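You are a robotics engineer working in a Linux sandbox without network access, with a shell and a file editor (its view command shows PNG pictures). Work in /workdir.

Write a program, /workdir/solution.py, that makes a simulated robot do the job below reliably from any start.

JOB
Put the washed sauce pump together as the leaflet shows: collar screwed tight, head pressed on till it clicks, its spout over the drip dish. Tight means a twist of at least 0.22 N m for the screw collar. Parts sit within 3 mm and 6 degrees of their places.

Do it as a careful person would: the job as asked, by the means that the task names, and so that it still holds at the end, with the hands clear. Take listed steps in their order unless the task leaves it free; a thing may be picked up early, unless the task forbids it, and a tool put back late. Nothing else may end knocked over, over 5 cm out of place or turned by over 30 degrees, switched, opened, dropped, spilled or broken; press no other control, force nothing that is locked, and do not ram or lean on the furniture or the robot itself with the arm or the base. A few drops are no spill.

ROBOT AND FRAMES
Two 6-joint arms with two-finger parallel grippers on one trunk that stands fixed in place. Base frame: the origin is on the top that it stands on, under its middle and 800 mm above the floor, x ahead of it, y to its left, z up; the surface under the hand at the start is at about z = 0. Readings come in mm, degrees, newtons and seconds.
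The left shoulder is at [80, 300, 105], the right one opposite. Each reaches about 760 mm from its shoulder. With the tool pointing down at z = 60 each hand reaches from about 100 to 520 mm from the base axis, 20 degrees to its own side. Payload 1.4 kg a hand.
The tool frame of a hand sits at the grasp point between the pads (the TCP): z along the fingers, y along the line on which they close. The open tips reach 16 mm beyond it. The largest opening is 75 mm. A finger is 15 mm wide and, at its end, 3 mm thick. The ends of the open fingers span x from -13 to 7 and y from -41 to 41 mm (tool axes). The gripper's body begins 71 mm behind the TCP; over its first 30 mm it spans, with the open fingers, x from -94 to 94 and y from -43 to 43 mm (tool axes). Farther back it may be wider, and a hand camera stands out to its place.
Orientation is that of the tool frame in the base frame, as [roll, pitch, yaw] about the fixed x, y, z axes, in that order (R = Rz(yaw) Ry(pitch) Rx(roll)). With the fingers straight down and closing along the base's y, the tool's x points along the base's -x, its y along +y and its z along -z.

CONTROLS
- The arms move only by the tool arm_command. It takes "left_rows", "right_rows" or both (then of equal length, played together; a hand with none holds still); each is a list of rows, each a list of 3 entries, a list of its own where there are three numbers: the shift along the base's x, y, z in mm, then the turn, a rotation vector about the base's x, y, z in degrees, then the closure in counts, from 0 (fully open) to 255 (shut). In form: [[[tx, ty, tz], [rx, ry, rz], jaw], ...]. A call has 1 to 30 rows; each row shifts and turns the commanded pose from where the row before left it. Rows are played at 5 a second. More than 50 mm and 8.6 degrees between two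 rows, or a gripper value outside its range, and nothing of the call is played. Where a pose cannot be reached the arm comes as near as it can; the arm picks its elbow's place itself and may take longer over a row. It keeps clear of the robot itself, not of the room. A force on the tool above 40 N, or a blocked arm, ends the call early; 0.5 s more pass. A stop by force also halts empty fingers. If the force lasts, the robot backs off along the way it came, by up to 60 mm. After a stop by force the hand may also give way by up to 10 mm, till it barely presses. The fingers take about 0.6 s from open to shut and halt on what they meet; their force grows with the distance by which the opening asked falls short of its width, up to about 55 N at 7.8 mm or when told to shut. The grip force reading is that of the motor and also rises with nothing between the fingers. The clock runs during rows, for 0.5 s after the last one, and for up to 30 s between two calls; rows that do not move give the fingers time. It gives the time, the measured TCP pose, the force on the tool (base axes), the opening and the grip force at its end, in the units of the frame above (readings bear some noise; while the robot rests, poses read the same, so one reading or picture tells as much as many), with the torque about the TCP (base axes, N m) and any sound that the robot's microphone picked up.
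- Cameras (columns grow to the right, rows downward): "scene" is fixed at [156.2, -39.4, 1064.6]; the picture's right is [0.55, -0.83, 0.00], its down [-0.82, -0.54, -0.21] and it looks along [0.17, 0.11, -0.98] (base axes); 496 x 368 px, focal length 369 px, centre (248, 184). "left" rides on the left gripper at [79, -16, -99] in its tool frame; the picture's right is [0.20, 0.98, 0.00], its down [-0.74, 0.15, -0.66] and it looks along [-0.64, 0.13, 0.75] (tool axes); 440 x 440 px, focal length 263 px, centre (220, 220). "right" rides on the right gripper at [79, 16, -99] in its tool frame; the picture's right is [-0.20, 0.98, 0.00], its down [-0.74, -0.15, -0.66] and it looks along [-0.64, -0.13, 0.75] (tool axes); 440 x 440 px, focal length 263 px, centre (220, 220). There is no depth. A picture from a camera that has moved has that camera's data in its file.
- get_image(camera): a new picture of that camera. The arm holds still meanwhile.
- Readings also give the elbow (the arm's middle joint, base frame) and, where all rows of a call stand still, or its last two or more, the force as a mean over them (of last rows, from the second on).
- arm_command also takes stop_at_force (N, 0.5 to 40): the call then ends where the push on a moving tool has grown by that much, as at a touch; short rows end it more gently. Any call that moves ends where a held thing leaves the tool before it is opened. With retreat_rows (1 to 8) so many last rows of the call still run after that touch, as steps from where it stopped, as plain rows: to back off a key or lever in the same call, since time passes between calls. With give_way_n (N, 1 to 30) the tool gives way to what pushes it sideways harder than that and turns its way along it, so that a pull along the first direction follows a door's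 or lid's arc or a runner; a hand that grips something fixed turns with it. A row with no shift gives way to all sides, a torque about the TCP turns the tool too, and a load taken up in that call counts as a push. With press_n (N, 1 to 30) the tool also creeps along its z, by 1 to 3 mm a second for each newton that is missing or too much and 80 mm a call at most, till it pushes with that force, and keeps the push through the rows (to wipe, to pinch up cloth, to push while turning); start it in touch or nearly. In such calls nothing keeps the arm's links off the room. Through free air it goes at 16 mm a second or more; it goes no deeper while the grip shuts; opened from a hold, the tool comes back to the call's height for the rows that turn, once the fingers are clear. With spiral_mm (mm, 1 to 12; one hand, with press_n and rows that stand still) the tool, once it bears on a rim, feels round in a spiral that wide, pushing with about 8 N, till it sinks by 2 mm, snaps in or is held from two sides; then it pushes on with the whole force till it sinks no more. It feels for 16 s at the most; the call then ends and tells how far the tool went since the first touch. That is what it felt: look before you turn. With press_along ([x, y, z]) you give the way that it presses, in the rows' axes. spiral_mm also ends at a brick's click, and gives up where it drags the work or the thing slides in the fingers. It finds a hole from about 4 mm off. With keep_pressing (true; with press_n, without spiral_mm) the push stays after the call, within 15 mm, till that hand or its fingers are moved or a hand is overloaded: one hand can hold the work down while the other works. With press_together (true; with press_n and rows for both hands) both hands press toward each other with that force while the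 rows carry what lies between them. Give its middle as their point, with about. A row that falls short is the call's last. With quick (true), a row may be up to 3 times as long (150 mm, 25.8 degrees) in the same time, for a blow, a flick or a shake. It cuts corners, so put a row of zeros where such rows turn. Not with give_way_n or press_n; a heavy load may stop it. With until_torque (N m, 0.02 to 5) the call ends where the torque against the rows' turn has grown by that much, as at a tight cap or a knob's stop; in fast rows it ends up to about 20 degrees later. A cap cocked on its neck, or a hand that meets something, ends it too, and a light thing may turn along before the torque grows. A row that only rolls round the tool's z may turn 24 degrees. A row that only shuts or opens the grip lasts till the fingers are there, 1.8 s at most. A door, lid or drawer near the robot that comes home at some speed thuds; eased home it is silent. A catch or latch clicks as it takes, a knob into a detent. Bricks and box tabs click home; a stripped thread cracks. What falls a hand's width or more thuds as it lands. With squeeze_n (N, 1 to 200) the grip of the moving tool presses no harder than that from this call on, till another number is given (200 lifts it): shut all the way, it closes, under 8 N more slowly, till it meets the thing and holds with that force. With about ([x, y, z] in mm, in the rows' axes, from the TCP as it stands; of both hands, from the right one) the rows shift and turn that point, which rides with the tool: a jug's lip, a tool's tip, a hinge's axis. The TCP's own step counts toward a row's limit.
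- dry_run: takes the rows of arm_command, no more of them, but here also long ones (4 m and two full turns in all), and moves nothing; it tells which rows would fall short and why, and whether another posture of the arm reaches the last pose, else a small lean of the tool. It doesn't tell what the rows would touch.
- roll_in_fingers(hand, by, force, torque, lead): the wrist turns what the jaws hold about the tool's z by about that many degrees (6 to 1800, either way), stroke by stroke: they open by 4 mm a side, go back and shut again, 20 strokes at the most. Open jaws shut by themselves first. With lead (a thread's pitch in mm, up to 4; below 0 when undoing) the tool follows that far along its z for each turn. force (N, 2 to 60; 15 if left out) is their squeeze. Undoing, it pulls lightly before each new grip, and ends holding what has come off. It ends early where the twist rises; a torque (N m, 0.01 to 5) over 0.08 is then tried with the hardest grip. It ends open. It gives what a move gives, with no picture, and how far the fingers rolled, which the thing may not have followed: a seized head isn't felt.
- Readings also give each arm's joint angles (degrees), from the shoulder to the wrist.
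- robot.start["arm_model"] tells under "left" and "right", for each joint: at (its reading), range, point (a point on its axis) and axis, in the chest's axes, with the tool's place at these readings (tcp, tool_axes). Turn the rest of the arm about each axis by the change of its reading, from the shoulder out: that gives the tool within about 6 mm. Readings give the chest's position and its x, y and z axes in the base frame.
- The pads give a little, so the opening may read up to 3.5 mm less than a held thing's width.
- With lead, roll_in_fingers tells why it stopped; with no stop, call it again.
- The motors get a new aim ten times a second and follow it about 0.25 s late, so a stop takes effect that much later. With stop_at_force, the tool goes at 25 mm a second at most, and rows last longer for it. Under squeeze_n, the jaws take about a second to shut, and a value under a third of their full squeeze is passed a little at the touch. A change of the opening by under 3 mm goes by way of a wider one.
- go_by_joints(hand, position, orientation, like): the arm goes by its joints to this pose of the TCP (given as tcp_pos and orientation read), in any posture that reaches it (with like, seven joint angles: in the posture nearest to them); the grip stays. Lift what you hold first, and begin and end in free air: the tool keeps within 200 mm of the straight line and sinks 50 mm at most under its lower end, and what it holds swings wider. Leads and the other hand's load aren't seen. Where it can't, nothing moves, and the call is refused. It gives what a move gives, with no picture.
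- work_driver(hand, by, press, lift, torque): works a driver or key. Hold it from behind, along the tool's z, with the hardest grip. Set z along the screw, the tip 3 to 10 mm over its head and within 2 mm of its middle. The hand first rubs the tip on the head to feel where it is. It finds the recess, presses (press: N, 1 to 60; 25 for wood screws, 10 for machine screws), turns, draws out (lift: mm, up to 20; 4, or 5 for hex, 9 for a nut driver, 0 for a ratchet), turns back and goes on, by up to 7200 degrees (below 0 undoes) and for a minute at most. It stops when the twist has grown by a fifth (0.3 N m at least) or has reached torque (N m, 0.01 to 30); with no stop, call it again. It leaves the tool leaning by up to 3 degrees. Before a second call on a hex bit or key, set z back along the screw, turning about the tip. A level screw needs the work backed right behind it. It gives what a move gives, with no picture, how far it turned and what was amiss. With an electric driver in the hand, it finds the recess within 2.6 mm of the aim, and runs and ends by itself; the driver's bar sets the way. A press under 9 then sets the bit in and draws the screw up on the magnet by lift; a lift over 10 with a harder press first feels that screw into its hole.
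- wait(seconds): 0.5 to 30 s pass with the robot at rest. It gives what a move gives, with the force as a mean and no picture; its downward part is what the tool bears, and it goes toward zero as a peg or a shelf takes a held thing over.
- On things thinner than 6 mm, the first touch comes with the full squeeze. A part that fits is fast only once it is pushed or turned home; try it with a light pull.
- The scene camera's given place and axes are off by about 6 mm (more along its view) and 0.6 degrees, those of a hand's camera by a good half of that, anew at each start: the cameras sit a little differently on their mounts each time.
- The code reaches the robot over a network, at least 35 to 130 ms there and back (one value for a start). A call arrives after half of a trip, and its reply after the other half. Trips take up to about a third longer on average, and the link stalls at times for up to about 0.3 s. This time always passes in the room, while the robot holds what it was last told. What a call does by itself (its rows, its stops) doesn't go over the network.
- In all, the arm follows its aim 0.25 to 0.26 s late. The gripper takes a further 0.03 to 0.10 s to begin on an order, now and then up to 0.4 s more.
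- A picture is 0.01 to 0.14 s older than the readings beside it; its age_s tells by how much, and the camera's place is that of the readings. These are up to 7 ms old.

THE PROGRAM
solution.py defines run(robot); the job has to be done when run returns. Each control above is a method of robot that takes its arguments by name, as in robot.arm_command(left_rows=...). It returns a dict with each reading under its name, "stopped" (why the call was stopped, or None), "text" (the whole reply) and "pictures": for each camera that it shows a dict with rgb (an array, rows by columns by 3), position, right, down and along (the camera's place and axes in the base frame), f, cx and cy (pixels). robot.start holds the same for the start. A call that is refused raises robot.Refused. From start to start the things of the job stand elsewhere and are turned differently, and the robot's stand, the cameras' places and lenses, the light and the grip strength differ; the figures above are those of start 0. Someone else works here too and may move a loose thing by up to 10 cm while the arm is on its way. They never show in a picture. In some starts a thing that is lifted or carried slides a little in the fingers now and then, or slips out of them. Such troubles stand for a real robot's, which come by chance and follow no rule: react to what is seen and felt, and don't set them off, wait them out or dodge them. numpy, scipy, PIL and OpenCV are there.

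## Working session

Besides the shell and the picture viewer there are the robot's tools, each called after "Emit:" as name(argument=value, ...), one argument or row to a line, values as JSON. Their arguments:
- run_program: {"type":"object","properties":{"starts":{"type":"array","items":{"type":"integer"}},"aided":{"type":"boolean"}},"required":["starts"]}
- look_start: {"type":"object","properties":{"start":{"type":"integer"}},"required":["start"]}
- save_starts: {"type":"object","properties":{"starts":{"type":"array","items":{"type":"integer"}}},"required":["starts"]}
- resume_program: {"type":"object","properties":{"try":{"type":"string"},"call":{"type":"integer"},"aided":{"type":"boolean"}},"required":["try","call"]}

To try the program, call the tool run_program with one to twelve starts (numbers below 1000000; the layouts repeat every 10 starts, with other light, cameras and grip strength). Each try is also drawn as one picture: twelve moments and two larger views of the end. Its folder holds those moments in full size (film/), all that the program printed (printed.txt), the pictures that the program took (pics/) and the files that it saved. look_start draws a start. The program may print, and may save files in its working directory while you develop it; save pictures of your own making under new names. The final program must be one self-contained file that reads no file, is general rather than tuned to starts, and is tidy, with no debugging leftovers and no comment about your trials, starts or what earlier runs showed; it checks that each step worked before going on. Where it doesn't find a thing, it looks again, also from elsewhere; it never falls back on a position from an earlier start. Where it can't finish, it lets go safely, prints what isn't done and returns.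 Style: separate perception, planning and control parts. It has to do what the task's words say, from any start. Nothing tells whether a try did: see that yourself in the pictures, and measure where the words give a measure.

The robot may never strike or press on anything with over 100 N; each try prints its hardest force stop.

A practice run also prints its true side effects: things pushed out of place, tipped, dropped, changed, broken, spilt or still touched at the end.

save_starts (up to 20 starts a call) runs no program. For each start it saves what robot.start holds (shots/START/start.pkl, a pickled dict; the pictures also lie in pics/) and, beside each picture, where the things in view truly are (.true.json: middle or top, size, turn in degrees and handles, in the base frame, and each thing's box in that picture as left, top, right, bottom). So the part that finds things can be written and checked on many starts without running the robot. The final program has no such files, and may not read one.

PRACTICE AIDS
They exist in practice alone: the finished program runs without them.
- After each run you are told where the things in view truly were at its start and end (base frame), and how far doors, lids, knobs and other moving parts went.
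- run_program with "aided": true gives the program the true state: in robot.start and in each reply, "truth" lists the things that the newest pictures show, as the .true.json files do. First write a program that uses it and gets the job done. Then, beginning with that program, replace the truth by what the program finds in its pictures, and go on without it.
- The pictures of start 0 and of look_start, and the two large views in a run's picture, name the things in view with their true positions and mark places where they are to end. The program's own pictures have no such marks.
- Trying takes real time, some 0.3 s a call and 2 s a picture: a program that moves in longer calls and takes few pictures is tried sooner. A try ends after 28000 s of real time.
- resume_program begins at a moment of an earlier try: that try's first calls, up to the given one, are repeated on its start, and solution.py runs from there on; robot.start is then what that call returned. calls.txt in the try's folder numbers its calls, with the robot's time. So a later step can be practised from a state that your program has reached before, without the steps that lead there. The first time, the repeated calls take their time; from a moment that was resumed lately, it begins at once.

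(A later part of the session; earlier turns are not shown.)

View /workdir/dev/v/a.png

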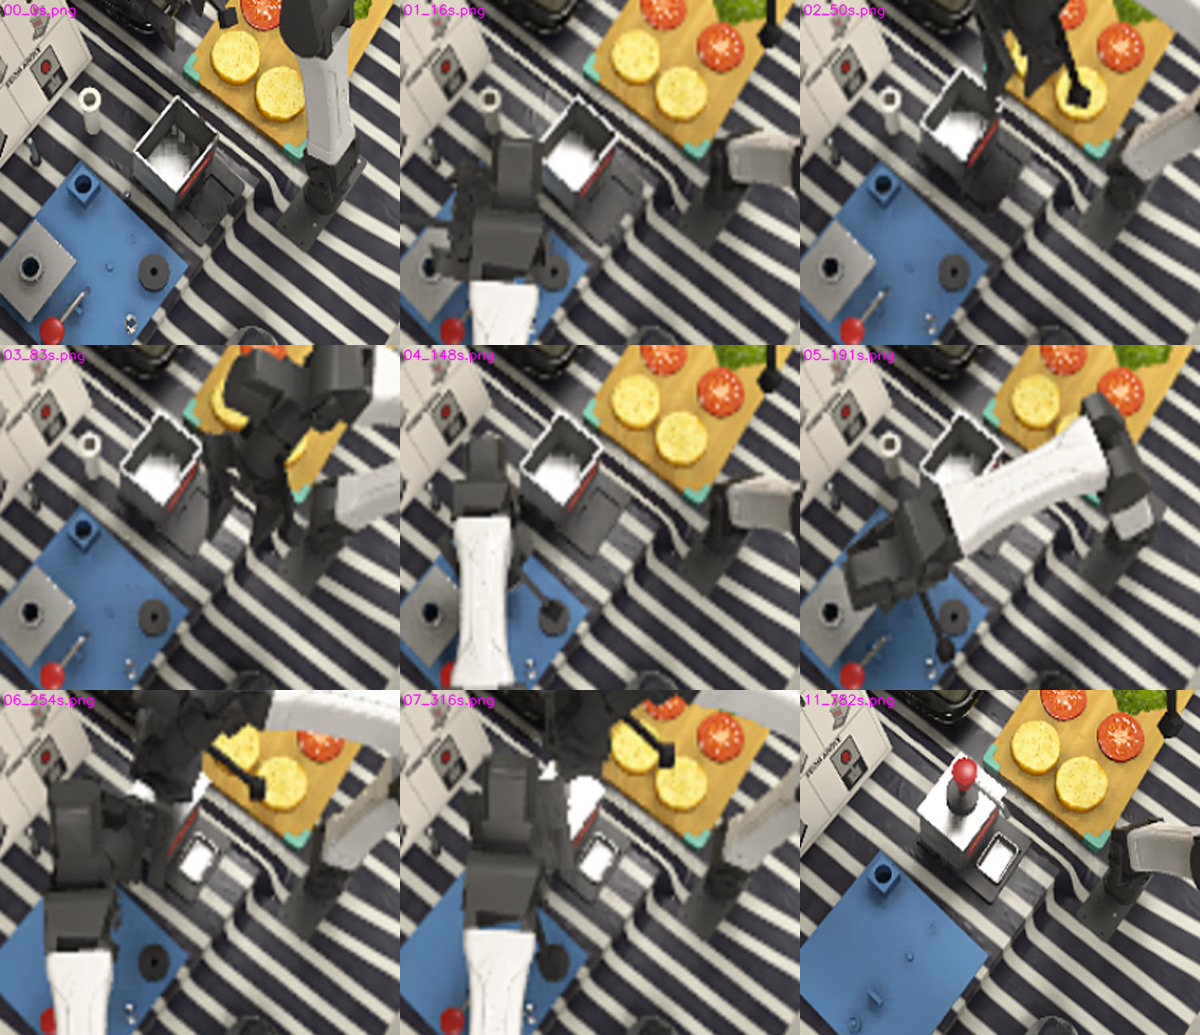

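```bash
cd /workdir/dev && python3 - <<'E'
import glob,json,re
for st,a,b in ((101,110,124),(107,80,97)):
    d=f'../runs/029_start{st}';C=[l.split() for l in open(d+'/calls.txt') if l[0].isdigit()]
    P=sorted(glob.glob(d+'/pics/*.png'));P=[p.split('/')[-1][:-4] for p in P if not p.split('/')[-1].startswith('000')]
    G=[i for i,c in enumerate(C) if c[3]=='get_image'];print(st,len(P),len(G),set(c[3] for c in C))
    m=dict(zip(G,P));idx=[g for g in G if a<=int(m[g][:3])<=b]
    print([(C[i][1],m.get(i,'.')) for i in range(idx[0],idx[-1]+1)])
E
ls ../runs/029_start101/pics | sed -n 1,8p; cat ../runs/029_start101/pics/112_left.json | head -c 700
```

```text
101 138 138 {'arm_command', 'get_image'}
[('216.9', '110_left'), ('220.4', '.'), ('220.5', '112_left'), ('223.2', '.'), ('225.6', '.'), ('228.7', '.'), ('229.7', '.'), ('231.7', '.'), ('235.1', '.'), ('239.5', '.'), ('239.6', '121_left'), ('242.2', '.'), ('242.4', '124_left')]
107 135 135 {'arm_command', 'get_image'}
[('159.9', '080_left'), ('163.5', '.'), ('163.6', '082_left'), ('166.4', '.'), ('168.2', '.'), ('170.1', '.'), ('171.8', '.'), ('174.1', '.'), ('175.5', '.'), ('177.3', '.'), ('180.8', '.'), ('182.9', '.'), ('183.1', '094_left'), ('187.3', '.'), ('187.4', '097_left')]
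000_left.json
000_left.png
000_right.json
000_right.png
000_scene.json
000_scene.png
005_scene.json
005_scene.png
{"position": [265.5, 287.6, 149.6], "right": [0.1399, 0.9892, -0.0449], "down": [0.263, 0.0066, 0.9648], "along": [0.9546, -0.1468, -0.2592], "f": 263.0, "cx": 220.0, "cy": 220.0, "age_s": 0.03}
```

```bash
cd /workdir && md5sum solution.py
```

```text
c81037de387f6eca93aea63c71db1768  solution.py
```

Emit:
run_program(
  starts=[110,111,112,113,114,115,116,117,118,119],
)

```text
start 110: the program ran to its end; ended at 727 s after 343 calls; force stops 0; side effects: none; picture: runs/030_start110/film.png
truly, at the start (base frame, mm): sauce pump stand middle [314.0, -145.0, 97.0], turned -97.0 degrees; pump lid middle [509.0, 227.0, 68.0], turned 60.0 degrees; pump barrel middle [524.0, -59.0, 63.0], turned -173.0 degrees; return spring middle [398.0, 302.0, 68.0], turned -128.0 degrees; piston middle [470.0, -85.0, 86.0], turned -155.0 degrees; drip dish middle [284.0, 197.0, 64.0], turned 83.0 degrees; screw collar middle [283.0, 19.0, 63.0], turned 178.0 degrees; pump head middle [370.0, 205.0, 80.0], turned 0.0 degrees; bun bottom middle [421.0, -317.0, 28.0]; dial middle [340.0, 400.0, 96.0], turned to 0.0 degrees (shut 0.0, open 355.0); bun bottom middle [318.0, -318.0, 28.0]; kitchen timer middle [340.0, 400.0, 65.0], turned -65.0 degrees; pump drying board middle [392.0, 140.0, 66.0], turned -90.0 degrees; tomato slice middle [445.0, -430.0, 22.0]; tongs middle [557.0, 389.0, 63.0], turned -2.0 degrees; tomato slice middle [310.0, -444.0, 22.0]
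truly, at the end (base frame, mm): sauce pump stand middle [314.0, -146.0, 97.0], turned -97.0 degrees; pump lid middle [345.0, -152.0, 152.0], turned 82.0 degrees; piston middle [345.0, -153.0, 179.0], turned -113.0 degrees; drip dish middle [262.0, -138.0, 65.0], turned 83.0 degrees; screw collar middle [345.0, -152.0, 165.0], turned -172.0 degrees; pump head middle [312.0, -151.0, 217.0], turned -97.0 degrees; tomato slice middle [310.0, -444.0, 22.0]; bun bottom middle [318.0, -318.0, 28.0]; dial middle [340.0, 400.0, 96.0], turned to 0.0 degrees (shut 0.0, open 355.0); bamboo board middle [376.0, -480.0, 10.0], turned -85.0 degrees; lettuce leaf middle [337.0, -546.0, 21.0], its own corners [[312.0, -495.0, 19.0], [286.0, -579.0, 21.0], [377.0, -574.0, 27.0], [376.0, -499.0, 23.0]], 100% lying open; lettuce leaf middle [338.0, -551.0, 25.0], its own corners [[297.0, -515.0, 23.0], [289.0, -568.0, 23.0], [372.0, -599.0, 38.0], [371.0, -513.0, 26.0]], 100% lying open; bun bottom middle [421.0, -317.0, 28.0]; tomato slice middle [445.0, -430.0, 22.0]; kitchen timer middle [340.0, 400.0, 65.0], turned -65.0 degrees; bun top middle [341.0, -663.0, 31.0]
truly, parts that move: dial turns from 0 (shut) to 355 (open) degrees: 0 at the start, 0 to 0 on the way, 0 at the end; drip tray slides from 0 (shut) to 85 (open) mm: 0 at the start, 0 to 0 on the way, 0 at the end

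start 111: the program ran to its end; ended at 1098 s after 535 calls; force stops 0; side effects: none; picture: runs/030_start111/film.png
truly, at the start (base frame, mm): sauce pump stand middle [233.0, -108.0, 96.0], turned 24.0 degrees; pump lid middle [403.0, 266.0, 69.0], turned 68.0 degrees; pump barrel middle [366.0, -30.0, 92.0], turned -47.0 degrees; valve ball middle [302.0, 101.0, 61.0], turned -164.0 degrees; return spring middle [255.0, 365.0, 68.0], turned 106.0 degrees; piston middle [427.0, 24.0, 86.0], turned -86.0 degrees; drip dish middle [202.0, 252.0, 64.0], turned -89.0 degrees; screw collar middle [179.0, 85.0, 64.0], turned 17.0 degrees; pump head middle [270.0, 257.0, 80.0], turned 1.0 degrees; bun bottom middle [321.0, -267.0, 28.0]; tomato slice middle [345.0, -380.0, 22.0]; pump drying board middle [293.0, 193.0, 66.0], turned -89.0 degrees; tongs middle [457.0, 439.0, 63.0], turned -2.0 degrees; part-fried beef patty middle [597.0, -278.0, 68.0]; bamboo board middle [276.0, -430.0, 10.0], turned -85.0 degrees; drip tray middle [526.0, -451.0, 23.0], slid to 0.0 (shut 0.0, open 85.0)
truly, at the end (base frame, mm): sauce pump stand middle [233.0, -109.0, 96.0], turned 24.0 degrees; pump lid middle [220.0, -83.0, 153.0], turned 24.0 degrees; drip dish middle [255.0, -154.0, 62.0], turned 24.0 degrees; screw collar middle [220.0, -83.0, 165.0], turned 44.0 degrees; pump head middle [236.0, -118.0, 214.0], turned 26.0 degrees; tomato slice middle [210.0, -394.0, 22.0]; bamboo board middle [276.0, -430.0, 10.0], turned -85.0 degrees; tomato slice middle [345.0, -380.0, 22.0]; lettuce leaf middle [238.0, -501.0, 25.0], its own corners [[197.0, -465.0, 23.0], [189.0, -518.0, 23.0], [272.0, -549.0, 38.0], [271.0, -463.0, 26.0]], 100% lying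 open; lettuce leaf middle [237.0, -496.0, 21.0], its own corners [[212.0, -445.0, 19.0], [186.0, -529.0, 21.0], [277.0, -524.0, 27.0], [276.0, -449.0, 23.0]], 100% lying open; bun bottom middle [218.0, -268.0, 28.0]; bun bottom middle [321.0, -267.0, 28.0]; dial middle [240.0, 450.0, 96.0], turned to 0.0 degrees (shut 0.0, open 355.0); bun top middle [241.0, -613.0, 31.0]; pump drying board middle [292.0, 194.0, 66.0], turned -90.0 degrees; kitchen timer middle [240.0, 450.0, 65.0], turned -65.0 degrees
truly, parts that move: drip tray slides from 0 (shut) to 85 (open) mm: 0 at the start, 0 to 0 on the way, 0 at the end; dial turns from 0 (shut) to 355 (open) degrees: 0 at the start, 0 to 0 on the way, 0 at the end

start 112: the program ran to its end; ended at 940 s after 423 calls; force stops 0; side effects: none; picture: runs/030_start112/film.png
truly, at the start (base frame, mm): sauce pump stand middle [340.0, -124.0, 98.0], turned -128.0 degrees; pump lid middle [410.0, 195.0, 69.0], turned -90.0 degrees; pump barrel middle [517.0, 109.0, 92.0], turned -21.0 degrees; return spring middle [321.0, 75.0, 74.0], turned -168.0 degrees; piston middle [460.0, 85.0, 92.0], turned -33.0 degrees; drip dish middle [244.0, 276.0, 63.0], turned 100.0 degrees; screw collar middle [228.0, 66.0, 64.0], turned 145.0 degrees; pump head middle [320.0, 205.0, 80.0], turned 0.0 degrees; bun bottom middle [371.0, -317.0, 28.0]; tongs middle [507.0, 389.0, 63.0], turned -2.0 degrees; kitchen timer middle [290.0, 400.0, 65.0], turned -65.0 degrees; bun bottom middle [268.0, -318.0, 28.0]; tomato slice middle [395.0, -430.0, 22.0]; pump drying board middle [342.0, 140.0, 66.0], turned -90.0 degrees; bamboo board middle [326.0, -480.0, 10.0], turned -85.0 degrees; part-fried beef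 patty middle [647.0, -328.0, 68.0]
truly, at the end (base frame, mm): sauce pump stand middle [340.0, -124.0, 98.0], turned -128.0 degrees; pump lid middle [365.0, -148.0, 153.0], turned -128.0 degrees; pump barrel middle [365.0, -147.0, 126.0], turned 11.0 degrees; piston middle [461.0, 42.0, 62.0], turned 0.0 degrees; drip dish middle [300.0, -91.0, 68.0], turned 52.0 degrees; screw collar middle [228.0, 66.0, 64.0], turned 145.0 degrees; pump head middle [320.0, 204.0, 80.0], turned 0.0 degrees; tomato slice middle [260.0, -444.0, 22.0]; bun bottom middle [268.0, -318.0, 28.0]; bun bottom middle [371.0, -317.0, 28.0]; bamboo board middle [326.0, -480.0, 10.0], turned -85.0 degrees; dial middle [290.0, 400.0, 96.0], turned to 0.0 degrees (shut 0.0, open 355.0); tomato slice middle [395.0, -430.0, 22.0]; lettuce leaf middle [287.0, -546.0, 21.0], its own corners [[262.0, -495.0, 19.0], [236.0, -579.0, 21.0], [327.0, -574.0, 27.0], [326.0, -499.0, 23.0]], 100% lying open; lettuce leaf middle [288.0, -551.0, 25.0], its own corners [[247.0, -515.0, 23.0], [239.0, -568.0, 23.0], [322.0, -599.0, 38.0], [321.0, -513.0, 26.0]], 100% lying open; kitchen timer middle [290.0, 400.0, 65.0], turned -65.0 degrees
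truly, parts that move: drip tray slides from 0 (shut) to 85 (open) mm: 0 at the start, 0 to 0 on the way, 0 at the end; dial turns from 0 (shut) to 355 (open) degrees: 0 at the start, 0 to 0 on the way, 0 at the end
Stopped: neither hand can take the piston to its place. Not done: fit the piston, fit the collar, screw the collar tight, fit the head, turn the spout over the dish.

start 113: the program ran to its end; ended at 743 s after 349 calls; force stops 0; side effects: none; picture: runs/030_start113/film.png
truly, at the start (base frame, mm): sauce pump stand middle [355.0, -119.0, 98.0], turned -25.0 degrees; pump lid middle [456.0, 228.0, 68.0], turned -107.0 degrees; pump barrel middle [433.0, 106.0, 98.0], turned 75.0 degrees; valve ball middle [269.0, 38.0, 61.0], turned 54.0 degrees; return spring middle [269.0, 78.0, 74.0], turned 25.0 degrees; piston middle [494.0, -11.0, 86.0], turned -76.0 degrees; drip dish middle [269.0, 268.0, 64.0], turned 73.0 degrees; screw collar middle [365.0, 118.0, 64.0], turned -2.0 degrees; pump head middle [329.0, 222.0, 80.0], turned -6.0 degrees; bun bottom middle [371.0, -317.0, 28.0]; tongs middle [507.0, 389.0, 63.0], turned -2.0 degrees; dial middle [290.0, 400.0, 96.0], turned to 0.0 degrees (shut 0.0, open 355.0); kitchen timer middle [290.0, 400.0, 65.0], turned -65.0 degrees; bun bottom middle [268.0, -318.0, 28.0]; pump drying board middle [344.0, 155.0, 66.0], turned -96.0 degrees; tomato slice middle [395.0, -430.0, 22.0]
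truly, at the end (base frame, mm): sauce pump stand middle [355.0, -119.0, 98.0], turned -25.0 degrees; pump lid middle [368.0, -91.0, 154.0], turned 155.0 degrees; piston middle [367.0, -90.0, 180.0], turned -80.0 degrees; drip dish middle [333.0, -165.0, 66.0], turned -25.0 degrees; screw collar middle [368.0, -91.0, 166.0], turned 21.0 degrees; pump head middle [353.0, -120.0, 218.0], turned -25.0 degrees; tomato slice middle [260.0, -444.0, 22.0]; bun bottom middle [268.0, -318.0, 28.0]; bun bottom middle [371.0, -317.0, 28.0]; bamboo board middle [326.0, -480.0, 10.0], turned -85.0 degrees; tomato slice middle [395.0, -430.0, 22.0]; lettuce leaf middle [287.0, -546.0, 21.0], its own corners [[262.0, -495.0, 19.0], [236.0, -579.0, 21.0], [327.0, -574.0, 27.0], [326.0, -499.0, 23.0]], 100% lying open; lettuce leaf middle [288.0, -551.0, 25.0], its own corners [[247.0, -515.0, 23.0], [239.0, -568.0, 23.0], [322.0, -599.0, 38.0], [321.0, -513.0, 26.0]], 100% lying open; dial middle [290.0, 400.0, 96.0], turned to 0.0 degrees (shut 0.0, open 355.0); kitchen timer middle [290.0, 400.0, 65.0], turned -65.0 degrees; bun top middle [291.0, -663.0, 31.0]
truly, parts that move: dial turns from 0 (shut) to 355 (open) degrees: 0 at the start, 0 to 0 on the way, 0 at the end; drip tray slides from 0 (shut) to 85 (open) mm: 0 at the start, 0 to 0 on the way, 0 at the end

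start 114: the program ran to its end; ended at 814 s after 383 calls; force stops 0; side effects: none; picture: runs/030_start114/film.png
truly, at the start (base frame, mm): sauce pump stand middle [313.0, -106.0, 98.0], turned 174.0 degrees; pump lid middle [453.0, 203.0, 69.0], turned -92.0 degrees; pump barrel middle [551.0, -20.0, 92.0], turned -71.0 degrees; valve ball middle [378.0, 217.0, 61.0], turned -59.0 degrees; return spring middle [337.0, 128.0, 74.0], turned 172.0 degrees; piston middle [572.0, 33.0, 86.0], turned 144.0 degrees; drip dish middle [266.0, 186.0, 64.0], turned -99.0 degrees; screw collar middle [282.0, 55.0, 64.0], turned 126.0 degrees; pump head middle [312.0, 297.0, 62.0], turned -78.0 degrees; bun bottom middle [421.0, -317.0, 28.0]; dial middle [340.0, 400.0, 96.0], turned to 0.0 degrees (shut 0.0, open 355.0); bun bottom middle [318.0, -318.0, 28.0]; kitchen timer middle [340.0, 400.0, 65.0], turned -65.0 degrees; pump drying board middle [383.0, 150.0, 66.0], turned -92.0 degrees; tomato slice middle [445.0, -430.0, 22.0]; tongs middle [557.0, 389.0, 63.0], turned -2.0 degrees
truly, at the end (base frame, mm): sauce pump stand middle [314.0, -107.0, 98.0], turned 173.0 degrees; pump lid middle [311.0, -139.0, 153.0], turned 172.0 degrees; piston middle [312.0, -140.0, 180.0], turned 78.0 degrees; drip dish middle [319.0, -55.0, 67.0], turned 174.0 degrees; screw collar middle [312.0, -139.0, 166.0], turned 94.0 degrees; pump head middle [316.0, -107.0, 219.0], turned 176.0 degrees; tomato slice middle [310.0, -444.0, 22.0]; bun bottom middle [318.0, -318.0, 28.0]; bamboo board middle [376.0, -480.0, 10.0], turned -85.0 degrees; lettuce leaf middle [337.0, -546.0, 21.0], its own corners [[312.0, -495.0, 19.0], [286.0, -579.0, 21.0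], [377.0, -574.0, 27.0], [376.0, -499.0, 23.0]], 100% lying open; lettuce leaf middle [338.0, -551.0, 25.0], its own corners [[297.0, -515.0, 23.0], [289.0, -568.0, 23.0], [372.0, -599.0, 38.0], [371.0, -513.0, 26.0]], 100% lying open; dial middle [340.0, 400.0, 96.0], turned to 0.0 degrees (shut 0.0, open 355.0); bun bottom middle [421.0, -317.0, 28.0]; tomato slice middle [445.0, -430.0, 22.0]; kitchen timer middle [340.0, 400.0, 65.0], turned -65.0 degrees; bun top middle [341.0, -663.0, 31.0]
truly, parts that move: dial turns from 0 (shut) to 355 (open) degrees: 0 at the start, 0 to 0 on the way, 0 at the end

start 115: the program ran to its end; ended at 806 s after 363 calls; force stops 0; side effects: none; picture: runs/030_start115/film.png
truly, at the start (base frame, mm): sauce pump stand middle [325.0, -211.0, 96.0], turned -27.0 degrees; pump lid middle [410.0, 145.0, 69.0], turned -90.0 degrees; pump barrel middle [496.0, -133.0, 92.0], turned -111.0 degrees; valve ball middle [263.0, -67.0, 55.0], turned 144.0 degrees; return spring middle [354.0, 255.0, 68.0], turned 176.0 degrees; piston middle [509.0, -68.0, 86.0], turned 45.0 degrees; drip dish middle [271.0, 264.0, 58.0], turned 4.0 degrees; screw collar middle [232.0, 60.0, 64.0], turned -91.0 degrees; pump head middle [283.0, 149.0, 68.0], turned 100.0 degrees; bun bottom middle [371.0, -367.0, 28.0]; dial middle [290.0, 350.0, 96.0], turned to 0.0 degrees (shut 0.0, open 355.0); tongs middle [507.0, 339.0, 63.0], turned -2.0 degrees; kitchen timer middle [290.0, 350.0, 65.0], turned -65.0 degrees; bun bottom middle [268.0, -368.0, 28.0]; tomato slice middle [395.0, -480.0, 22.0]; pump drying board middle [342.0, 90.0, 66.0], turned -90.0 degrees
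truly, at the end (base frame, mm): sauce pump stand middle [323.0, -207.0, 97.0], turned -29.0 degrees; pump lid middle [339.0, -180.0, 153.0], turned 151.0 degrees; piston middle [338.0, -182.0, 180.0], turned 52.0 degrees; drip dish middle [298.0, -250.0, 64.0], turned -29.0 degrees; screw collar middle [339.0, -181.0, 165.0], turned -110.0 degrees; pump head middle [321.0, -211.0, 217.0], turned -29.0 degrees; bun bottom middle [268.0, -368.0, 28.0]; tomato slice middle [260.0, -494.0, 22.0]; bun bottom middle [371.0, -367.0, 28.0]; dial middle [290.0, 350.0, 96.0], turned to 0.0 degrees (shut 0.0, open 355.0); tomato slice middle [395.0, -480.0, 22.0]; bamboo board middle [326.0, -530.0, 10.0], turned -85.0 degrees; kitchen timer middle [290.0, 350.0, 65.0], turned -65.0 degrees; lettuce leaf middle [287.0, -596.0, 21.0], its own corners [[262.0, -545.0, 19.0], [236.0, -629.0, 21.0], [327.0, -624.0, 27.0], [326.0, -549.0, 23.0]], 100% lying open; lettuce leaf middle [288.0, -601.0, 25.0], its own corners [[247.0, -565.0, 23.0], [239.0, -618.0, 23.0], [322.0, -649.0, 38.0], [321.0, -563.0, 26.0]], 100% lying open; tongs middle [507.0, 339.0, 63.0], turned -2.0 degrees
truly, parts that move: dial turns from 0 (shut) to 355 (open) degrees: 0 at the start, 0 to 0 on the way, 0 at the end

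start 116: the program ran to its end; ended at 791 s after 375 calls; force stops 0; side effects: none; picture: runs/030_start116/film.png
truly, at the start (base frame, mm): sauce pump stand middle [252.0, -130.0, 98.0], turned -90.0 degrees; pump lid middle [360.0, 145.0, 69.0], turned -90.0 degrees; pump barrel middle [437.0, -91.0, 92.0], turned 108.0 degrees; valve ball middle [317.0, -47.0, 55.0], turned 139.0 degrees; return spring middle [184.0, 97.0, 74.0], turned -106.0 degrees; piston middle [475.0, 17.0, 86.0], turned 68.0 degrees; drip dish middle [199.0, 231.0, 62.0], turned -12.0 degrees; screw collar middle [204.0, 15.0, 64.0], turned -90.0 degrees; pump head middle [270.0, 155.0, 80.0], turned 0.0 degrees; tongs middle [457.0, 339.0, 63.0], turned -2.0 degrees; bun bottom middle [321.0, -367.0, 28.0]; dial middle [240.0, 350.0, 96.0], turned to 0.0 degrees (shut 0.0, open 355.0); kitchen timer middle [240.0, 350.0, 65.0], turned -65.0 degrees; tomato slice middle [345.0, -480.0, 22.0]; part-fried beef patty middle [597.0, -378.0, 68.0]; pump drying board middle [292.0, 90.0, 66.0], turned -90.0 degrees
truly, at the end (base frame, mm): sauce pump stand middle [252.0, -130.0, 98.0], turned -90.0 degrees; pump lid middle [283.0, -130.0, 154.0], turned -91.0 degrees; piston middle [284.0, -130.0, 180.0], turned 79.0 degrees; drip dish middle [201.0, -129.0, 66.0], turned 90.0 degrees; screw collar middle [283.0, -130.0, 166.0], turned -146.0 degrees; pump head middle [251.0, -130.0, 217.0], turned -90.0 degrees; bun bottom middle [218.0, -368.0, 28.0]; bun bottom middle [321.0, -367.0, 28.0]; tomato slice middle [210.0, -494.0, 22.0]; tomato slice middle [345.0, -480.0, 22.0]; dial middle [240.0, 350.0, 96.0], turned to 0.0 degrees (shut 0.0, open 355.0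); bamboo board middle [276.0, -530.0, 10.0], turned -85.0 degrees; kitchen timer middle [240.0, 350.0, 65.0], turned -65.0 degrees; lettuce leaf middle [237.0, -596.0, 21.0], its own corners [[212.0, -545.0, 19.0], [186.0, -629.0, 21.0], [277.0, -624.0, 27.0], [276.0, -549.0, 23.0]], 100% lying open; lettuce leaf middle [238.0, -601.0, 25.0], its own corners [[197.0, -565.0, 23.0], [189.0, -618.0, 23.0], [272.0, -649.0, 38.0], [271.0, -563.0, 26.0]], 100% lying open; tongs middle [457.0, 339.0, 63.0], turned -2.0 degrees
truly, parts that move: dial turns from 0 (shut) to 355 (open) degrees: 0 at the start, 0 to 0 on the way, 0 at the end; drip tray slides from 0 (shut) to 85 (open) mm: 0 at the start, 0 to 0 on the way, 0 at the end

start 117: the program ran to its end; ended at 752 s after 351 calls; force stops 0; side effects: none; picture: runs/030_start117/film.png
truly, at the start (base frame, mm): sauce pump stand middle [340.0, -168.0, 98.0], turned -142.0 degrees; pump lid middle [408.0, 141.0, 69.0], turned -90.0 degrees; pump barrel middle [461.0, -13.0, 98.0], turned 67.0 degrees; return spring middle [226.0, -19.0, 74.0], turned 152.0 degrees; piston middle [523.0, 143.0, 86.0], turned 1.0 degrees; drip dish middle [244.0, 232.0, 61.0], turned 8.0 degrees; screw collar middle [241.0, 106.0, 64.0], turned 162.0 degrees; pump head middle [318.0, 151.0, 80.0], turned 0.0 degrees; bun bottom middle [371.0, -367.0, 28.0]; dial middle [290.0, 350.0, 96.0], turned to 0.0 degrees (shut 0.0, open 355.0); tongs middle [507.0, 339.0, 63.0], turned -2.0 degrees; kitchen timer middle [290.0, 350.0, 65.0], turned -65.0 degrees; bun bottom middle [268.0, -368.0, 28.0]; tomato slice middle [395.0, -480.0, 22.0]; pump drying board middle [340.0, 86.0, 66.0], turned -90.0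 degrees; bamboo board middle [326.0, -530.0, 10.0], turned -85.0 degrees
truly, at the end (base frame, mm): sauce pump stand middle [340.0, -168.0, 98.0], turned -142.0 degrees; pump lid middle [358.0, -196.0, 153.0], turned -142.0 degrees; piston middle [357.0, -198.0, 180.0], turned -50.0 degrees; drip dish middle [308.0, -128.0, 67.0], turned 38.0 degrees; screw collar middle [358.0, -196.0, 165.0], turned 89.0 degrees; pump head middle [336.0, -173.0, 218.0], turned -143.0 degrees; bun bottom middle [268.0, -368.0, 28.0]; dial middle [290.0, 350.0, 96.0], turned to 0.0 degrees (shut 0.0, open 355.0); bun bottom middle [371.0, -367.0, 28.0]; tomato slice middle [395.0, -480.0, 22.0]; kitchen timer middle [290.0, 350.0, 65.0], turned -65.0 degrees; bamboo board middle [326.0, -530.0, 10.0], turned -85.0 degrees; lettuce leaf middle [287.0, -596.0, 21.0], its own corners [[262.0, -545.0, 19.0], [236.0, -629.0, 21.0], [327.0, -624.0, 27.0], [326.0, -549.0, 23.0]], 100% lying open; lettuce leaf middle [288.0, -601.0, 25.0], its own corners [[247.0, -565.0, 23.0], [239.0, -618.0, 23.0], [322.0, -649.0, 38.0], [321.0, -563.0, 26.0]], 100% lying open; tongs middle [507.0, 339.0, 63.0], turned -2.0 degrees; pump drying board middle [340.0, 86.0, 66.0], turned -90.0 degrees
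truly, parts that move: dial turns from 0 (shut) to 355 (open) degrees: 0 at the start, 0 to 0 on the way, 0 at the end; drip tray slides from 0 (shut) to 85 (open) mm: 0 at the start, 0 to 0 on the way, 0 at the end

start 118: the program ran to its end; ended at 718 s after 332 calls; force stops 0; side effects: none; picture: runs/030_start118/film.png
truly, at the start (base frame, mm): sauce pump stand middle [255.0, -137.0, 98.0], turned -88.0 degrees; pump lid middle [377.0, 163.0, 69.0], turned -151.0 degrees; pump barrel middle [438.0, -104.0, 92.0], turned 124.0 degrees; return spring middle [265.0, 278.0, 68.0], turned 178.0 degrees; piston middle [458.0, -32.0, 86.0], turned 66.0 degrees; drip dish middle [202.0, 150.0, 64.0], turned -90.0 degrees; screw collar middle [194.0, 254.0, 58.0], turned 56.0 degrees; pump head middle [270.0, 155.0, 80.0], turned 0.0 degrees; tongs middle [457.0, 339.0, 63.0], turned -2.0 degrees; bun bottom middle [321.0, -367.0, 28.0]; dial middle [240.0, 350.0, 96.0], turned to 0.0 degrees (shut 0.0, open 355.0); kitchen timer middle [240.0, 350.0, 65.0], turned -65.0 degrees; tomato slice middle [345.0, -480.0, 22.0]; bun bottom middle [218.0, -368.0, 28.0]; part-fried beef patty middle [597.0, -378.0, 68.0]; pump drying board middle [292.0, 90.0, 66.0], turned -90.0 degrees
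truly, at the end (base frame, mm): sauce pump stand middle [255.0, -137.0, 98.0], turned -88.0 degrees; pump lid middle [286.0, -136.0, 154.0], turned -89.0 degrees; piston middle [287.0, -137.0, 180.0], turned 40.0 degrees; drip dish middle [203.0, -140.0, 66.0], turned -88.0 degrees; screw collar middle [286.0, -136.0, 166.0], turned -42.0 degrees; pump head middle [254.0, -137.0, 217.0], turned -89.0 degrees; bun bottom middle [218.0, -368.0, 28.0]; bun bottom middle [321.0, -367.0, 28.0]; dial middle [240.0, 350.0, 96.0], turned to 0.0 degrees (shut 0.0, open 355.0); tomato slice middle [210.0, -494.0, 22.0]; tomato slice middle [345.0, -480.0, 22.0]; bamboo board middle [276.0, -530.0, 10.0], turned -85.0 degrees; kitchen timer middle [240.0, 350.0, 65.0], turned -65.0 degrees; lettuce leaf middle [237.0, -596.0, 21.0], its own corners [[212.0, -545.0, 19.0], [186.0, -629.0, 21.0], [277.0, -624.0, 27.0], [276.0, -549.0, 23.0]], 100% lying open; lettuce leaf middle [238.0, -601.0, 25.0], its own corners [[197.0, -565.0, 23.0], [189.0, -618.0, 23.0], [272.0, -649.0, 38.0], [271.0, -563.0, 26.0]], 100% lying open; tongs middle [457.0, 339.0, 63.0], turned -2.0 degrees
truly, parts that move: dial turns from 0 (shut) to 355 (open) degrees: 0 at the start, 0 to 0 on the way, 0 at the end; drip tray slides from 0 (shut) to 85 (open) mm: 0 at the start, 0 to 0 on the way, 0 at the end

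start 119: the program ran to its end; ended at 259 s after 98 calls; force stops 0; side effects: none; picture: runs/030_start119/film.png
truly, at the start (base frame, mm): sauce pump stand middle [232.0, -123.0, 98.0], turned -94.0 degrees; pump lid middle [360.0, 145.0, 69.0], turned -90.0 degrees; pump barrel middle [416.0, -14.0, 98.0], turned 42.0 degrees; return spring middle [256.0, 67.0, 74.0], turned 153.0 degrees; piston middle [342.0, 43.0, 92.0], turned 129.0 degrees; drip dish middle [205.0, 188.0, 64.0], turned -91.0 degrees; screw collar middle [171.0, 13.0, 64.0], turned -48.0 degrees; pump head middle [270.0, 155.0, 80.0], turned 0.0 degrees; tongs middle [457.0, 339.0, 63.0], turned -2.0 degrees; bun bottom middle [321.0, -367.0, 28.0]; dial middle [240.0, 350.0, 96.0], turned to 0.0 degrees (shut 0.0, open 355.0); kitchen timer middle [240.0, 350.0, 65.0], turned -65.0 degrees; tomato slice middle [345.0, -480.0, 22.0]; bun bottom middle [218.0, -368.0, 28.0]; part-fried beef patty middle [597.0, -378.0, 68.0]; pump drying board middle [292.0, 90.0, 66.0], turned -90.0 degrees
truly, at the end (base frame, mm): sauce pump stand middle [268.0, -141.0, 98.0], turned -95.0 degrees; pump lid middle [360.0, 145.0, 69.0], turned -90.0 degrees; pump barrel middle [416.0, -14.0, 98.0], turned 42.0 degrees; valve ball middle [251.0, -14.0, 61.0], turned -88.0 degrees; return spring middle [256.0, 67.0, 74.0], turned 153.0 degrees; piston middle [342.0, 43.0, 92.0], turned 129.0 degrees; drip dish middle [422.0, -130.0, 58.0], turned 180.0 degrees; screw collar middle [171.0, 13.0, 64.0], turned -48.0 degrees; pump head middle [270.0, 155.0, 80.0], turned 0.0 degrees; bun bottom middle [218.0, -368.0, 28.0]; bun bottom middle [321.0, -367.0, 28.0]; dial middle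 [240.0, 350.0, 96.0], turned to 0.0 degrees (shut 0.0, open 355.0); tomato slice middle [210.0, -494.0, 22.0]; tomato slice middle [345.0, -480.0, 22.0]; bamboo board middle [276.0, -530.0, 10.0], turned -85.0 degrees; kitchen timer middle [240.0, 350.0, 65.0], turned -65.0 degrees
truly, parts that move: dial turns from 0 (shut) to 355 (open) degrees: 0 at the start, 0 to 0 on the way, 0 at the end; drip tray slides from 0 (shut) to 85 (open) mm: 0 at the start, 0 to 0 on the way, 0 at the end
Stopped: the stand cannot be found. Not done: fit the dish, fit the lid, fit the barrel, fit the ball, fit the spring, fit the piston, fit the collar, screw the collar tight, fit the head, turn the spout over the dish.
```

```bash
cd /workdir; for s in 119 112; do ls runs/030_start$s/pics/*.png | sed 's/.*\///;s/.png//;s/_\(.\).*/\1/' | tr '\n' ' '; echo; done; cat dev/src/50_find.py
```

```text
000l 000r 000s 005s 008l 010l 014l 016l 019l 021l 024l 026l 029l 031l 035r 037r 040r 042r 044r 047r 049r 052r 055r 057r 065r 069r 077r 079r 082r 086r 090r 091l 097l 100l 102l 105l 106s 107s 108s 114r 121r 
000l 000r 000s 004s 007l 011l 015l 017l 020l 022l 026l 028l 031l 035r 037r 040r 042r 045r 047r 050r 052r 055r 059l 062l 067l 070l 078l 080l 083l 088l 092l 093r 095l 096r 102l 103r 106l 107r 111l 113l 119l 126l 128l 130l 133l 135l 139r 140s 142r 145r 150r 158l 162l 164l 166l 168l 172r 173s 175r 177r 183r 187r 188l 190r 191l 196r 197l 201r 202l 205r 207r 213r 216r 217l 219r 220l 226r 227l 230r 231l 234r 236r 242l 244l 246l 250l 253r 256r 257s 259r 261r 265r 268r 269l 272r 273l 277r 278l 283r 285r 290r 293r 294l 296r 297l 304r 305l 308r 309l 316r 317l 319r 320l 329r 330l 332r 333l 341r 342l 344r 345l 353r 354l 356r 357l 364r 365l 367r 368l 376r 377l 379r 380l 387r 388l 390r 391l 399r 400l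 402r 403l 410r 411l 413r 414l 422r 423l 428r 429l 431r 432l 437r 438l 444r 449l 451l 453l 456r 458r 461r 462s 


# =====================================================================================
# Perception: finding things whose place is not known
# =====================================================================================

TILE = 60.0
ROUND_PARTS = ("barrel", "ball", "spring", "piston", "collar")


def find_board(belief, shot):
    """Puts the board, the largest blue thing in the scene camera's picture, into the belief."""
    picture, camera = shot.board_picture(), belief.pose("scene camera")
    count, labels, stats, _ = cv2.connectedComponentsWithStats((picture.rgb[..., 0] > 120).astype(np.uint8))
    if count < 2 or stats[1:, cv2.CC_STAT_AREA].max() < 1000:
        return False
    pixels = np.argwhere(labels == 1 + stats[1:, cv2.CC_STAT_AREA].argmax())[:, ::-1]
    rays = np.c_[(pixels - picture.centre) / picture.f, np.ones(len(pixels))] @ camera.R.T
    points = camera.p + rays * (BOARD_Z - camera.p[2]) / rays[:, 2:]
    (x, y), _, turn = cv2.minAreaRect(points[:, :2].astype(np.float32))
    belief.put("board", standing(x, y, CLOTH_Z, wrap(rad(turn), np.pi / 2) - np.pi / 2),
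               spread((12, 12, 0.3), (0.05, 0.05, 5)))
    return belief.see_board_roughly(picture) > 0


@dataclass(frozen=True)
class Sought:
    """How a thing is searched for: the look of some points on it, the grid's step, and its turns about z.

    It rates at `least` where it is, and lower where it is not.
    """
    look: str
    marks: np.ndarray
    least: float
    step: float
    turns: np.ndarray = (0.0,)


def marks_on(radius, *heights):
    return np.vstack([radius * spin(2, rad(np.arange(0, 360, 60)))[:, :, 0] + z * UP for z in heights])


def turns(step, whole):
    return rad(np.arange(0, whole, step))


SOUGHT = {
    "stand": Sought("red", np.array([(x, -14.5, z) for x in (-30, 0, 30) for z in (47, 75)]), 0.55, 6, turns(7.5, 360)),
    "lid": Sought("plain", marks_on(40, LID_PLATE + 0.5), 0.85, 5, turns(7.5, 180)),
    "head": Sought("red", marks_on(10, 27), 0.75, 4, turns(15, 360)),
    "dish": Sought("plain", marks_on(18, 12), 0.9, 4, turns(10, 180)),
    "collar": Sought("dark", marks_on(17, 12), 0.7, 3),
    "barrel": Sought("white", marks_on(14.2, 30, 60, 88.5), 0.75, 3),
    "spring": Sought("glinting", marks_on(9.8, 12, 25, 38), 0.55, 2.5),
    "piston": Sought("dark", marks_on(8, 13.6), 0.65, 2.5),
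    "ball": Sought("glinting", marks_on(1, 7), 0.52, 2),
}


class View:
    """A picture from a known camera pose, in which the robot and the things already found are masked.

    If it is to show one of those things, only what lies before that is masked.
    """

    def __init__(self, picture, belief, of=None):
        self.picture, self.camera = picture, belief.pose(picture.camera + " camera")
        self.blockers, self.riser = belief.blockers(picture.camera, of), Pose(belief.pose("board").p)
        far = norm(belief.pose(of)(SHAPES[of].middle) - self.camera.p) + 15 if of else np.inf
        free = np.ones(picture.rgb.shape[:2], np.float32)
        for shape, pose, _ in self.blockers:
            for solid in shape.solids[1:None if of else 2] if shape in (SHAPES["board"], RISER) else shape.solids:
                local = self.camera.local(pose(solid.cloud))
                if (local[:, 2] > 5).sum() > 2 and norm(local, axis=1).min() < far:
                    corners = picture.project(local[local[:, 2] > 5]).round().astype(np.int32)
                    cv2.fillConvexPoly(free, cv2.convexHull(corners), 0)
        self.free = packed(cv2.erode(free, np.ones((7, 7), np.uint8)))
        self.layers = {}

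    def layer(self, blur, look):
        """The smeared edges, the mask, and the likeness to a look where that is not masked."""
        if (blur, look) not in self.layers:
            free = self.free[..., None] / PACKING
            edges = cv2.GaussianBlur(self.picture.crests[..., :2] * free, (0, 0), blur) * (2.4 * blur / PACKING)
            edges /= np.maximum(norm(edges, axis=-1, keepdims=True), 1)
            self.layers[blur, look] = packed(np.dstack([edges, free, free * self.picture.likeness(look)[..., None]]))
        return self.layers[blur, look]

    def worth(self, points):
        """How well the view shows what lies about the points."""
        local = self.camera.local(points)
        shown = sample(self.free, self.picture.project(local)[None])[0] * (local[:, 2] > 40)
        shown *= ~RISER.hides(self.riser.local(points), self.riser.local(self.camera.p), -4)
        return shown.mean() * min(1.0, (self.picture.f / norm(local, axis=1).mean()) ** 1.5)

    def evidence(self, name, pose, shifts):
        """For each shift of the thing: the share of its edges in view, that of them that shows, and the same
        for its marks."""
        shape, sought, picture = SHAPES[name], SOUGHT[name], self.picture
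        eye, shifts = pose.local(self.camera.p), (shifts @ self.camera.R).astype(np.float32)
        points, tangents = shape.outline(eye)[:2]
        chosen = np.flatnonzero(~shape.hides(points, eye, -0.4))
        chosen = chosen[np.linspace(0, len(chosen) - 1, 48).astype(int)]
        local = self.camera.local(pose(points[chosen]))
        normals = doubled(picture.normals(local, tangents[chosen] @ pose.R.T @ self.camera.R)).astype(np.float32)
        layer = self.layer(1.5 if sought.step * picture.f < 3 * local[:, 2].mean() else 2.5, sought.look)
        values = sample(layer, picture.project(local[:, None].astype(np.float32) + shifts))
        marks = sought.marks[(shape.distance(sought.marks) < -2) | ~shape.hides(sought.marks, eye, -0.4)]
        marked = np.zeros((2, len(shifts)))
        if len(marks):
            marked = sample(layer, picture.project(self.camera.local(pose(marks))[:, None] + shifts)).mean(0).T[2:]
        return np.array([values[..., 2].mean(0), np.einsum("nkc,nc->k", values[..., :2], normals) / 48, *marked])


def resting_height(board, points, reach):
    """About how high a thing rests whose underside reaches so far around each point."""
    beyond = np.abs(board.local(points)[..., :2]).max(-1) - BOARD_SIZE / 2
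    return np.interp(beyond, (0, reach), (BOARD_Z, CLOTH_Z)) * (points[..., 0] > board.p[0] + RISER_EDGE - 5)


def rate(views, name, pose, shifts):
    """How much the views speak for the thing being at `pose`, moved by each of the shifts."""
    around = pose(SHAPES[name].middle) + shifts[::max(1, len(shifts) // 16)]
    worths = np.array([view.worth(around) for view in views])
    total = np.zeros((4, len(shifts)))
    for i in np.argsort(-worths)[:7]:
        if worths[i] > 0.02:
            nearness = min(1.0, (views[i].picture.f / norm(views[i].camera.p - pose.p)) ** 1.5)
            total += nearness * views[i].evidence(name, pose, shifts)
    return total[1] / (total[0] + 0.5) + 0.4 * total[3] / (total[2] + 0.3)


def shows(view, name, pose):
    """Whether one view shows the thing within a few mm of `pose`; None if too little of that place is in view."""
    edges_seen, edges, marks_seen, marks = view.evidence(name, pose, np.mgrid[-4:5:2, -4:5:2, :1].reshape(3, -1).T)
    if edges_seen.max() < 0.3:
        return None
    return bool((edges / (edges_seen + 0.05) + 0.4 * marks / (marks_seen + 0.05)).max() > SOUGHT[name].least)


def wrong_way_up(belief, picture):
    """Whether the collar shows its wide mouth where its small hole should be, or the other way round."""
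    pose, camera = belief.pose("collar"), belief.pose(picture.camera + " camera")
    facing = unit(pose.local(camera.p) - SHAPES["collar"].middle)[2]
    rings = [Outline(picture, camera, Shape().ring(radius, COLLAR_TOP * (facing > 0)), pose,
                     belief.blockers(picture.camera, "collar")) for radius in (COLLAR_HOLE, COLLAR_MOUTH)]
    if abs(facing) < 0.2 or min(map(len, rings)) < 9:
        return False
    hole, mouth = (fit_outlines([ring], spread(1.5, 1)).support for ring in rings)
    return (mouth - hole) * np.sign(facing) > 0.3


def work_area(belief, step, around=None, front=-260):
    """A grid over the table within the arms' reach, or over as much of it as lies `around` a point."""
    board = belief.pose("board")
    x, y = np.meshgrid(np.arange(front + step / 2, 220, step), np.arange(-340 + step / 2, 255, step))
    points = board.p + np.c_[x.ravel(), y.ravel(), np.zeros(x.size)]
    points[:, 2] = resting_height(board, points, 1) + 6
    points = points[points[:, 0] + step / 2 > 80]
    if around is None:
        return points
    distances = norm((points - around)[:, :2], axis=1)
    return points[distances < distances.min() + 115 + step / 2]


def propose(views, board, name, attitudes, tiles, count):
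    """The likeliest poses of the thing on a grid over the tiles, as (rating, pose)."""
    step, found = SOUGHT[name].step, []
    ticks = np.arange(-TILE / 2, TILE / 2, step)
    grid = np.stack(np.meshgrid(ticks, ticks, [0.0]), -1).reshape(-1, 3)
    for tile in tiles:
        spots = tile + grid
        spots[:, 2] = resting_height(board, spots, 0.6 * np.ptp(SHAPES[name].cloud[:, 0]) / 2)
        for attitude in attitudes:
            ratings = rate(views, name, attitude.moved(spots.mean(0)), spots - spots.mean(0))
            found.append((ratings.max(), attitude.moved(spots[ratings.argmax()])))
    chosen = []
    for rating, pose in sorted(found, key=lambda entry: -entry[0]):
        if len(chosen) < count and all(norm(pose.p - other.p) > 2 * step or norm(pose.R - other.R) > 0.5
                                       for _, other in chosen):
            chosen.append((rating, pose))
    return chosen


def resting_doubt(board, name, pose, leaning):
    """How a thing may be turned and raised, about its middle: more so where it lies across the board's edge."""
    beyond = np.abs(board.local(pose(SHAPES[name].cloud))[:, :2]).max(-1) - BOARD_SIZE / 2
    height, tilt = (2.5, 5) if leaning or beyond.min() < 1 and beyond.max() > -1 else (0.5, 0.6)
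    if name in ("stand", "head") or pose.p[2] < CLOTH_Z - 10:
        height, tilt = max(height, 1.5), max(tilt, 2.5)
    doubt = spread((3, 3, height), (tilt, tilt, 5))
    if name in ROUND_PARTS:
        across = np.eye(6)
        across[3:, 3:] -= np.outer(pose.axis, pose.axis)
        doubt = across @ doubt @ across.T
    return doubt


@dataclass
class Find:
    rating: float = 0.0
    pose: Pose = None
    leaning: bool = False


def refine(views, board, name, pose, leaning=False):
    """Lays the thing on the edges of all views at once. Unusual attitudes are rated a little lower."""
    shape = SHAPES[name]
    if name == "head" and norm((pose.p - board(HEAD_PEG))[:2]) < 9 and pose.axis[2] > 0.9 and not leaning:
        pose = Pose(board(HEAD_PEG), pose.R)
    best = sorted(views, key=lambda view: -view.worth(pose(shape.cloud)))[:8]
    for share in (1, 0.3):
        outlines = [Outline(view.picture, view.camera, shape, pose, view.blockers) for view in best]
        outlines = [outline for outline in outlines if len(outline) > 8]
        if outlines:
            A = carry_twist(-pose.R @ shape.middle)
            doubt = share * A @ resting_doubt(board, name, pose, leaning) @ A.T
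            pose = pose.nudged(fit_outlines(outlines, doubt, 1.3).twist)
    rating = rate(views, name, pose, np.zeros((1, 3)))[0]
    return Find(rating - 0.04 * leaning - 0.02 * (pose.axis[2] < 0.7), pose, leaning)


def lean(views, name, pose):
    """Tries ever smaller tilts and shifts, as for a thing that rests on something else."""
    random, middle, best = np.random.default_rng(0), Pose(SHAPES[name].middle), (-np.inf, pose)
    for size in (1, 0.6, 0.35, 0.2):
        centre = best[1] @ middle
        shifts = np.vstack([0 * UP, size * random.normal(4 * UP * (size == 1), 7, (250, 3))])
        for turn in np.vstack([0 * UP, random.normal(0, rad(14) * size, (40, 3))]):
            turned = Pose(centre.p, exp(turn) @ centre.R) @ middle.inv()
            ratings = rate(views, name, turned, shifts)
            best = max(best, (ratings.max(), turned.moved(shifts[ratings.argmax()])), key=lambda entry: entry[0])
    return best[1]


def locate(views, board, name, tiles, dropped):
    """How the thing lies best on these tiles: upright if the views clearly show that, else in any attitude."""
    def candidates(attitude, angles, count):
        attitudes = [Pose(R=spin(2, angle)) @ attitude for angle in angles]
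        return [refine(views, board, name, pose) for _, pose in propose(views, board, name, attitudes, tiles, count)]

    found = candidates(Pose(), SOUGHT[name].turns, 4)
    if name not in ("stand", "ball") and (dropped or max(find.rating for find in found) < SOUGHT[name].least + 0.17):
        for attitude in FALLEN.get(name, []):
            found += candidates(attitude, SOUGHT[name].turns if attitude.axis[2] < -0.9 else turns(12, 360), 3)
        found.sort(key=lambda find: -find.rating)
        found += [refine(views, board, name, lean(views, name, find.pose), True) for find in found[:4]]
    return max(found, key=lambda find: find.rating)


class Survey:
    """Pictures from all round, gone through again and again as more things are found in them."""

    def __init__(self, belief, shots):
        self.belief, self.shots = belief, shots
        self.pictures = [shot.picture() for shot in shots]

    def replay(self, pictures):
        """Gives the pictures one by one, with the belief's arms as they stood for each."""
        now = dict(self.belief.joints), dict(self.belief.gaps)
        for shot, picture in zip(self.shots, pictures):
            self.belief.read(shot.joints, shot.gaps)
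            yield picture
        self.belief.read(*now)

    def calibrate(self):
        """Finds the arms' errors roughly from the board's blue, beginning with the fullest views of it."""
        belief = self.belief
        shown = [len(Outline(picture, belief.pose(picture.camera + " camera"), BOARD_PLATE, belief.pose("board"),
                             belief.blockers(picture.camera, "board"))) for picture in self.replay(self.pictures)]
        order = np.argsort(shown)[::-1]
        self.shots, self.pictures = ([items[i] for i in order] for items in (self.shots, self.pictures))
        for picture in self.replay(shot.board_picture() for shot in self.shots):
            belief.see_board_roughly(picture)
        self.views()

    def views(self):
        """Fits all that is known to the pictures, without counting them as seen yet."""
        doubt, views = self.belief.P.copy(), []
        for picture in self.replay(self.pictures):
            self.belief.look(picture)
            views.append(View(picture, self.belief))
        self.belief.P = doubt
        return views

    def find(self, names, tiles, dropped=False):
        """Puts the things into the belief anew. Gives the names of those that do not show; they stay as they were."""
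        belief, missing = self.belief, []
        former = {name: belief.value.pop(name) for name in names if name in belief.value}
        for name in names:
            find = locate(self.views(), belief.pose("board"), name, tiles, dropped)
            if find.rating < SOUGHT[name].least:
                missing.append(name)
                continue
            belief.put(name, find.pose, np.zeros((6, 6)))
            doubt = resting_doubt(belief.pose("board"), name, find.pose, find.leaning)
            belief.loosen(name, 0.15 * doubt, SHAPES[name].middle)
        for picture in self.replay(self.pictures):
            belief.look(picture)
        belief.value.update({name: former[name] for name in missing if name in former})
        return missing
```

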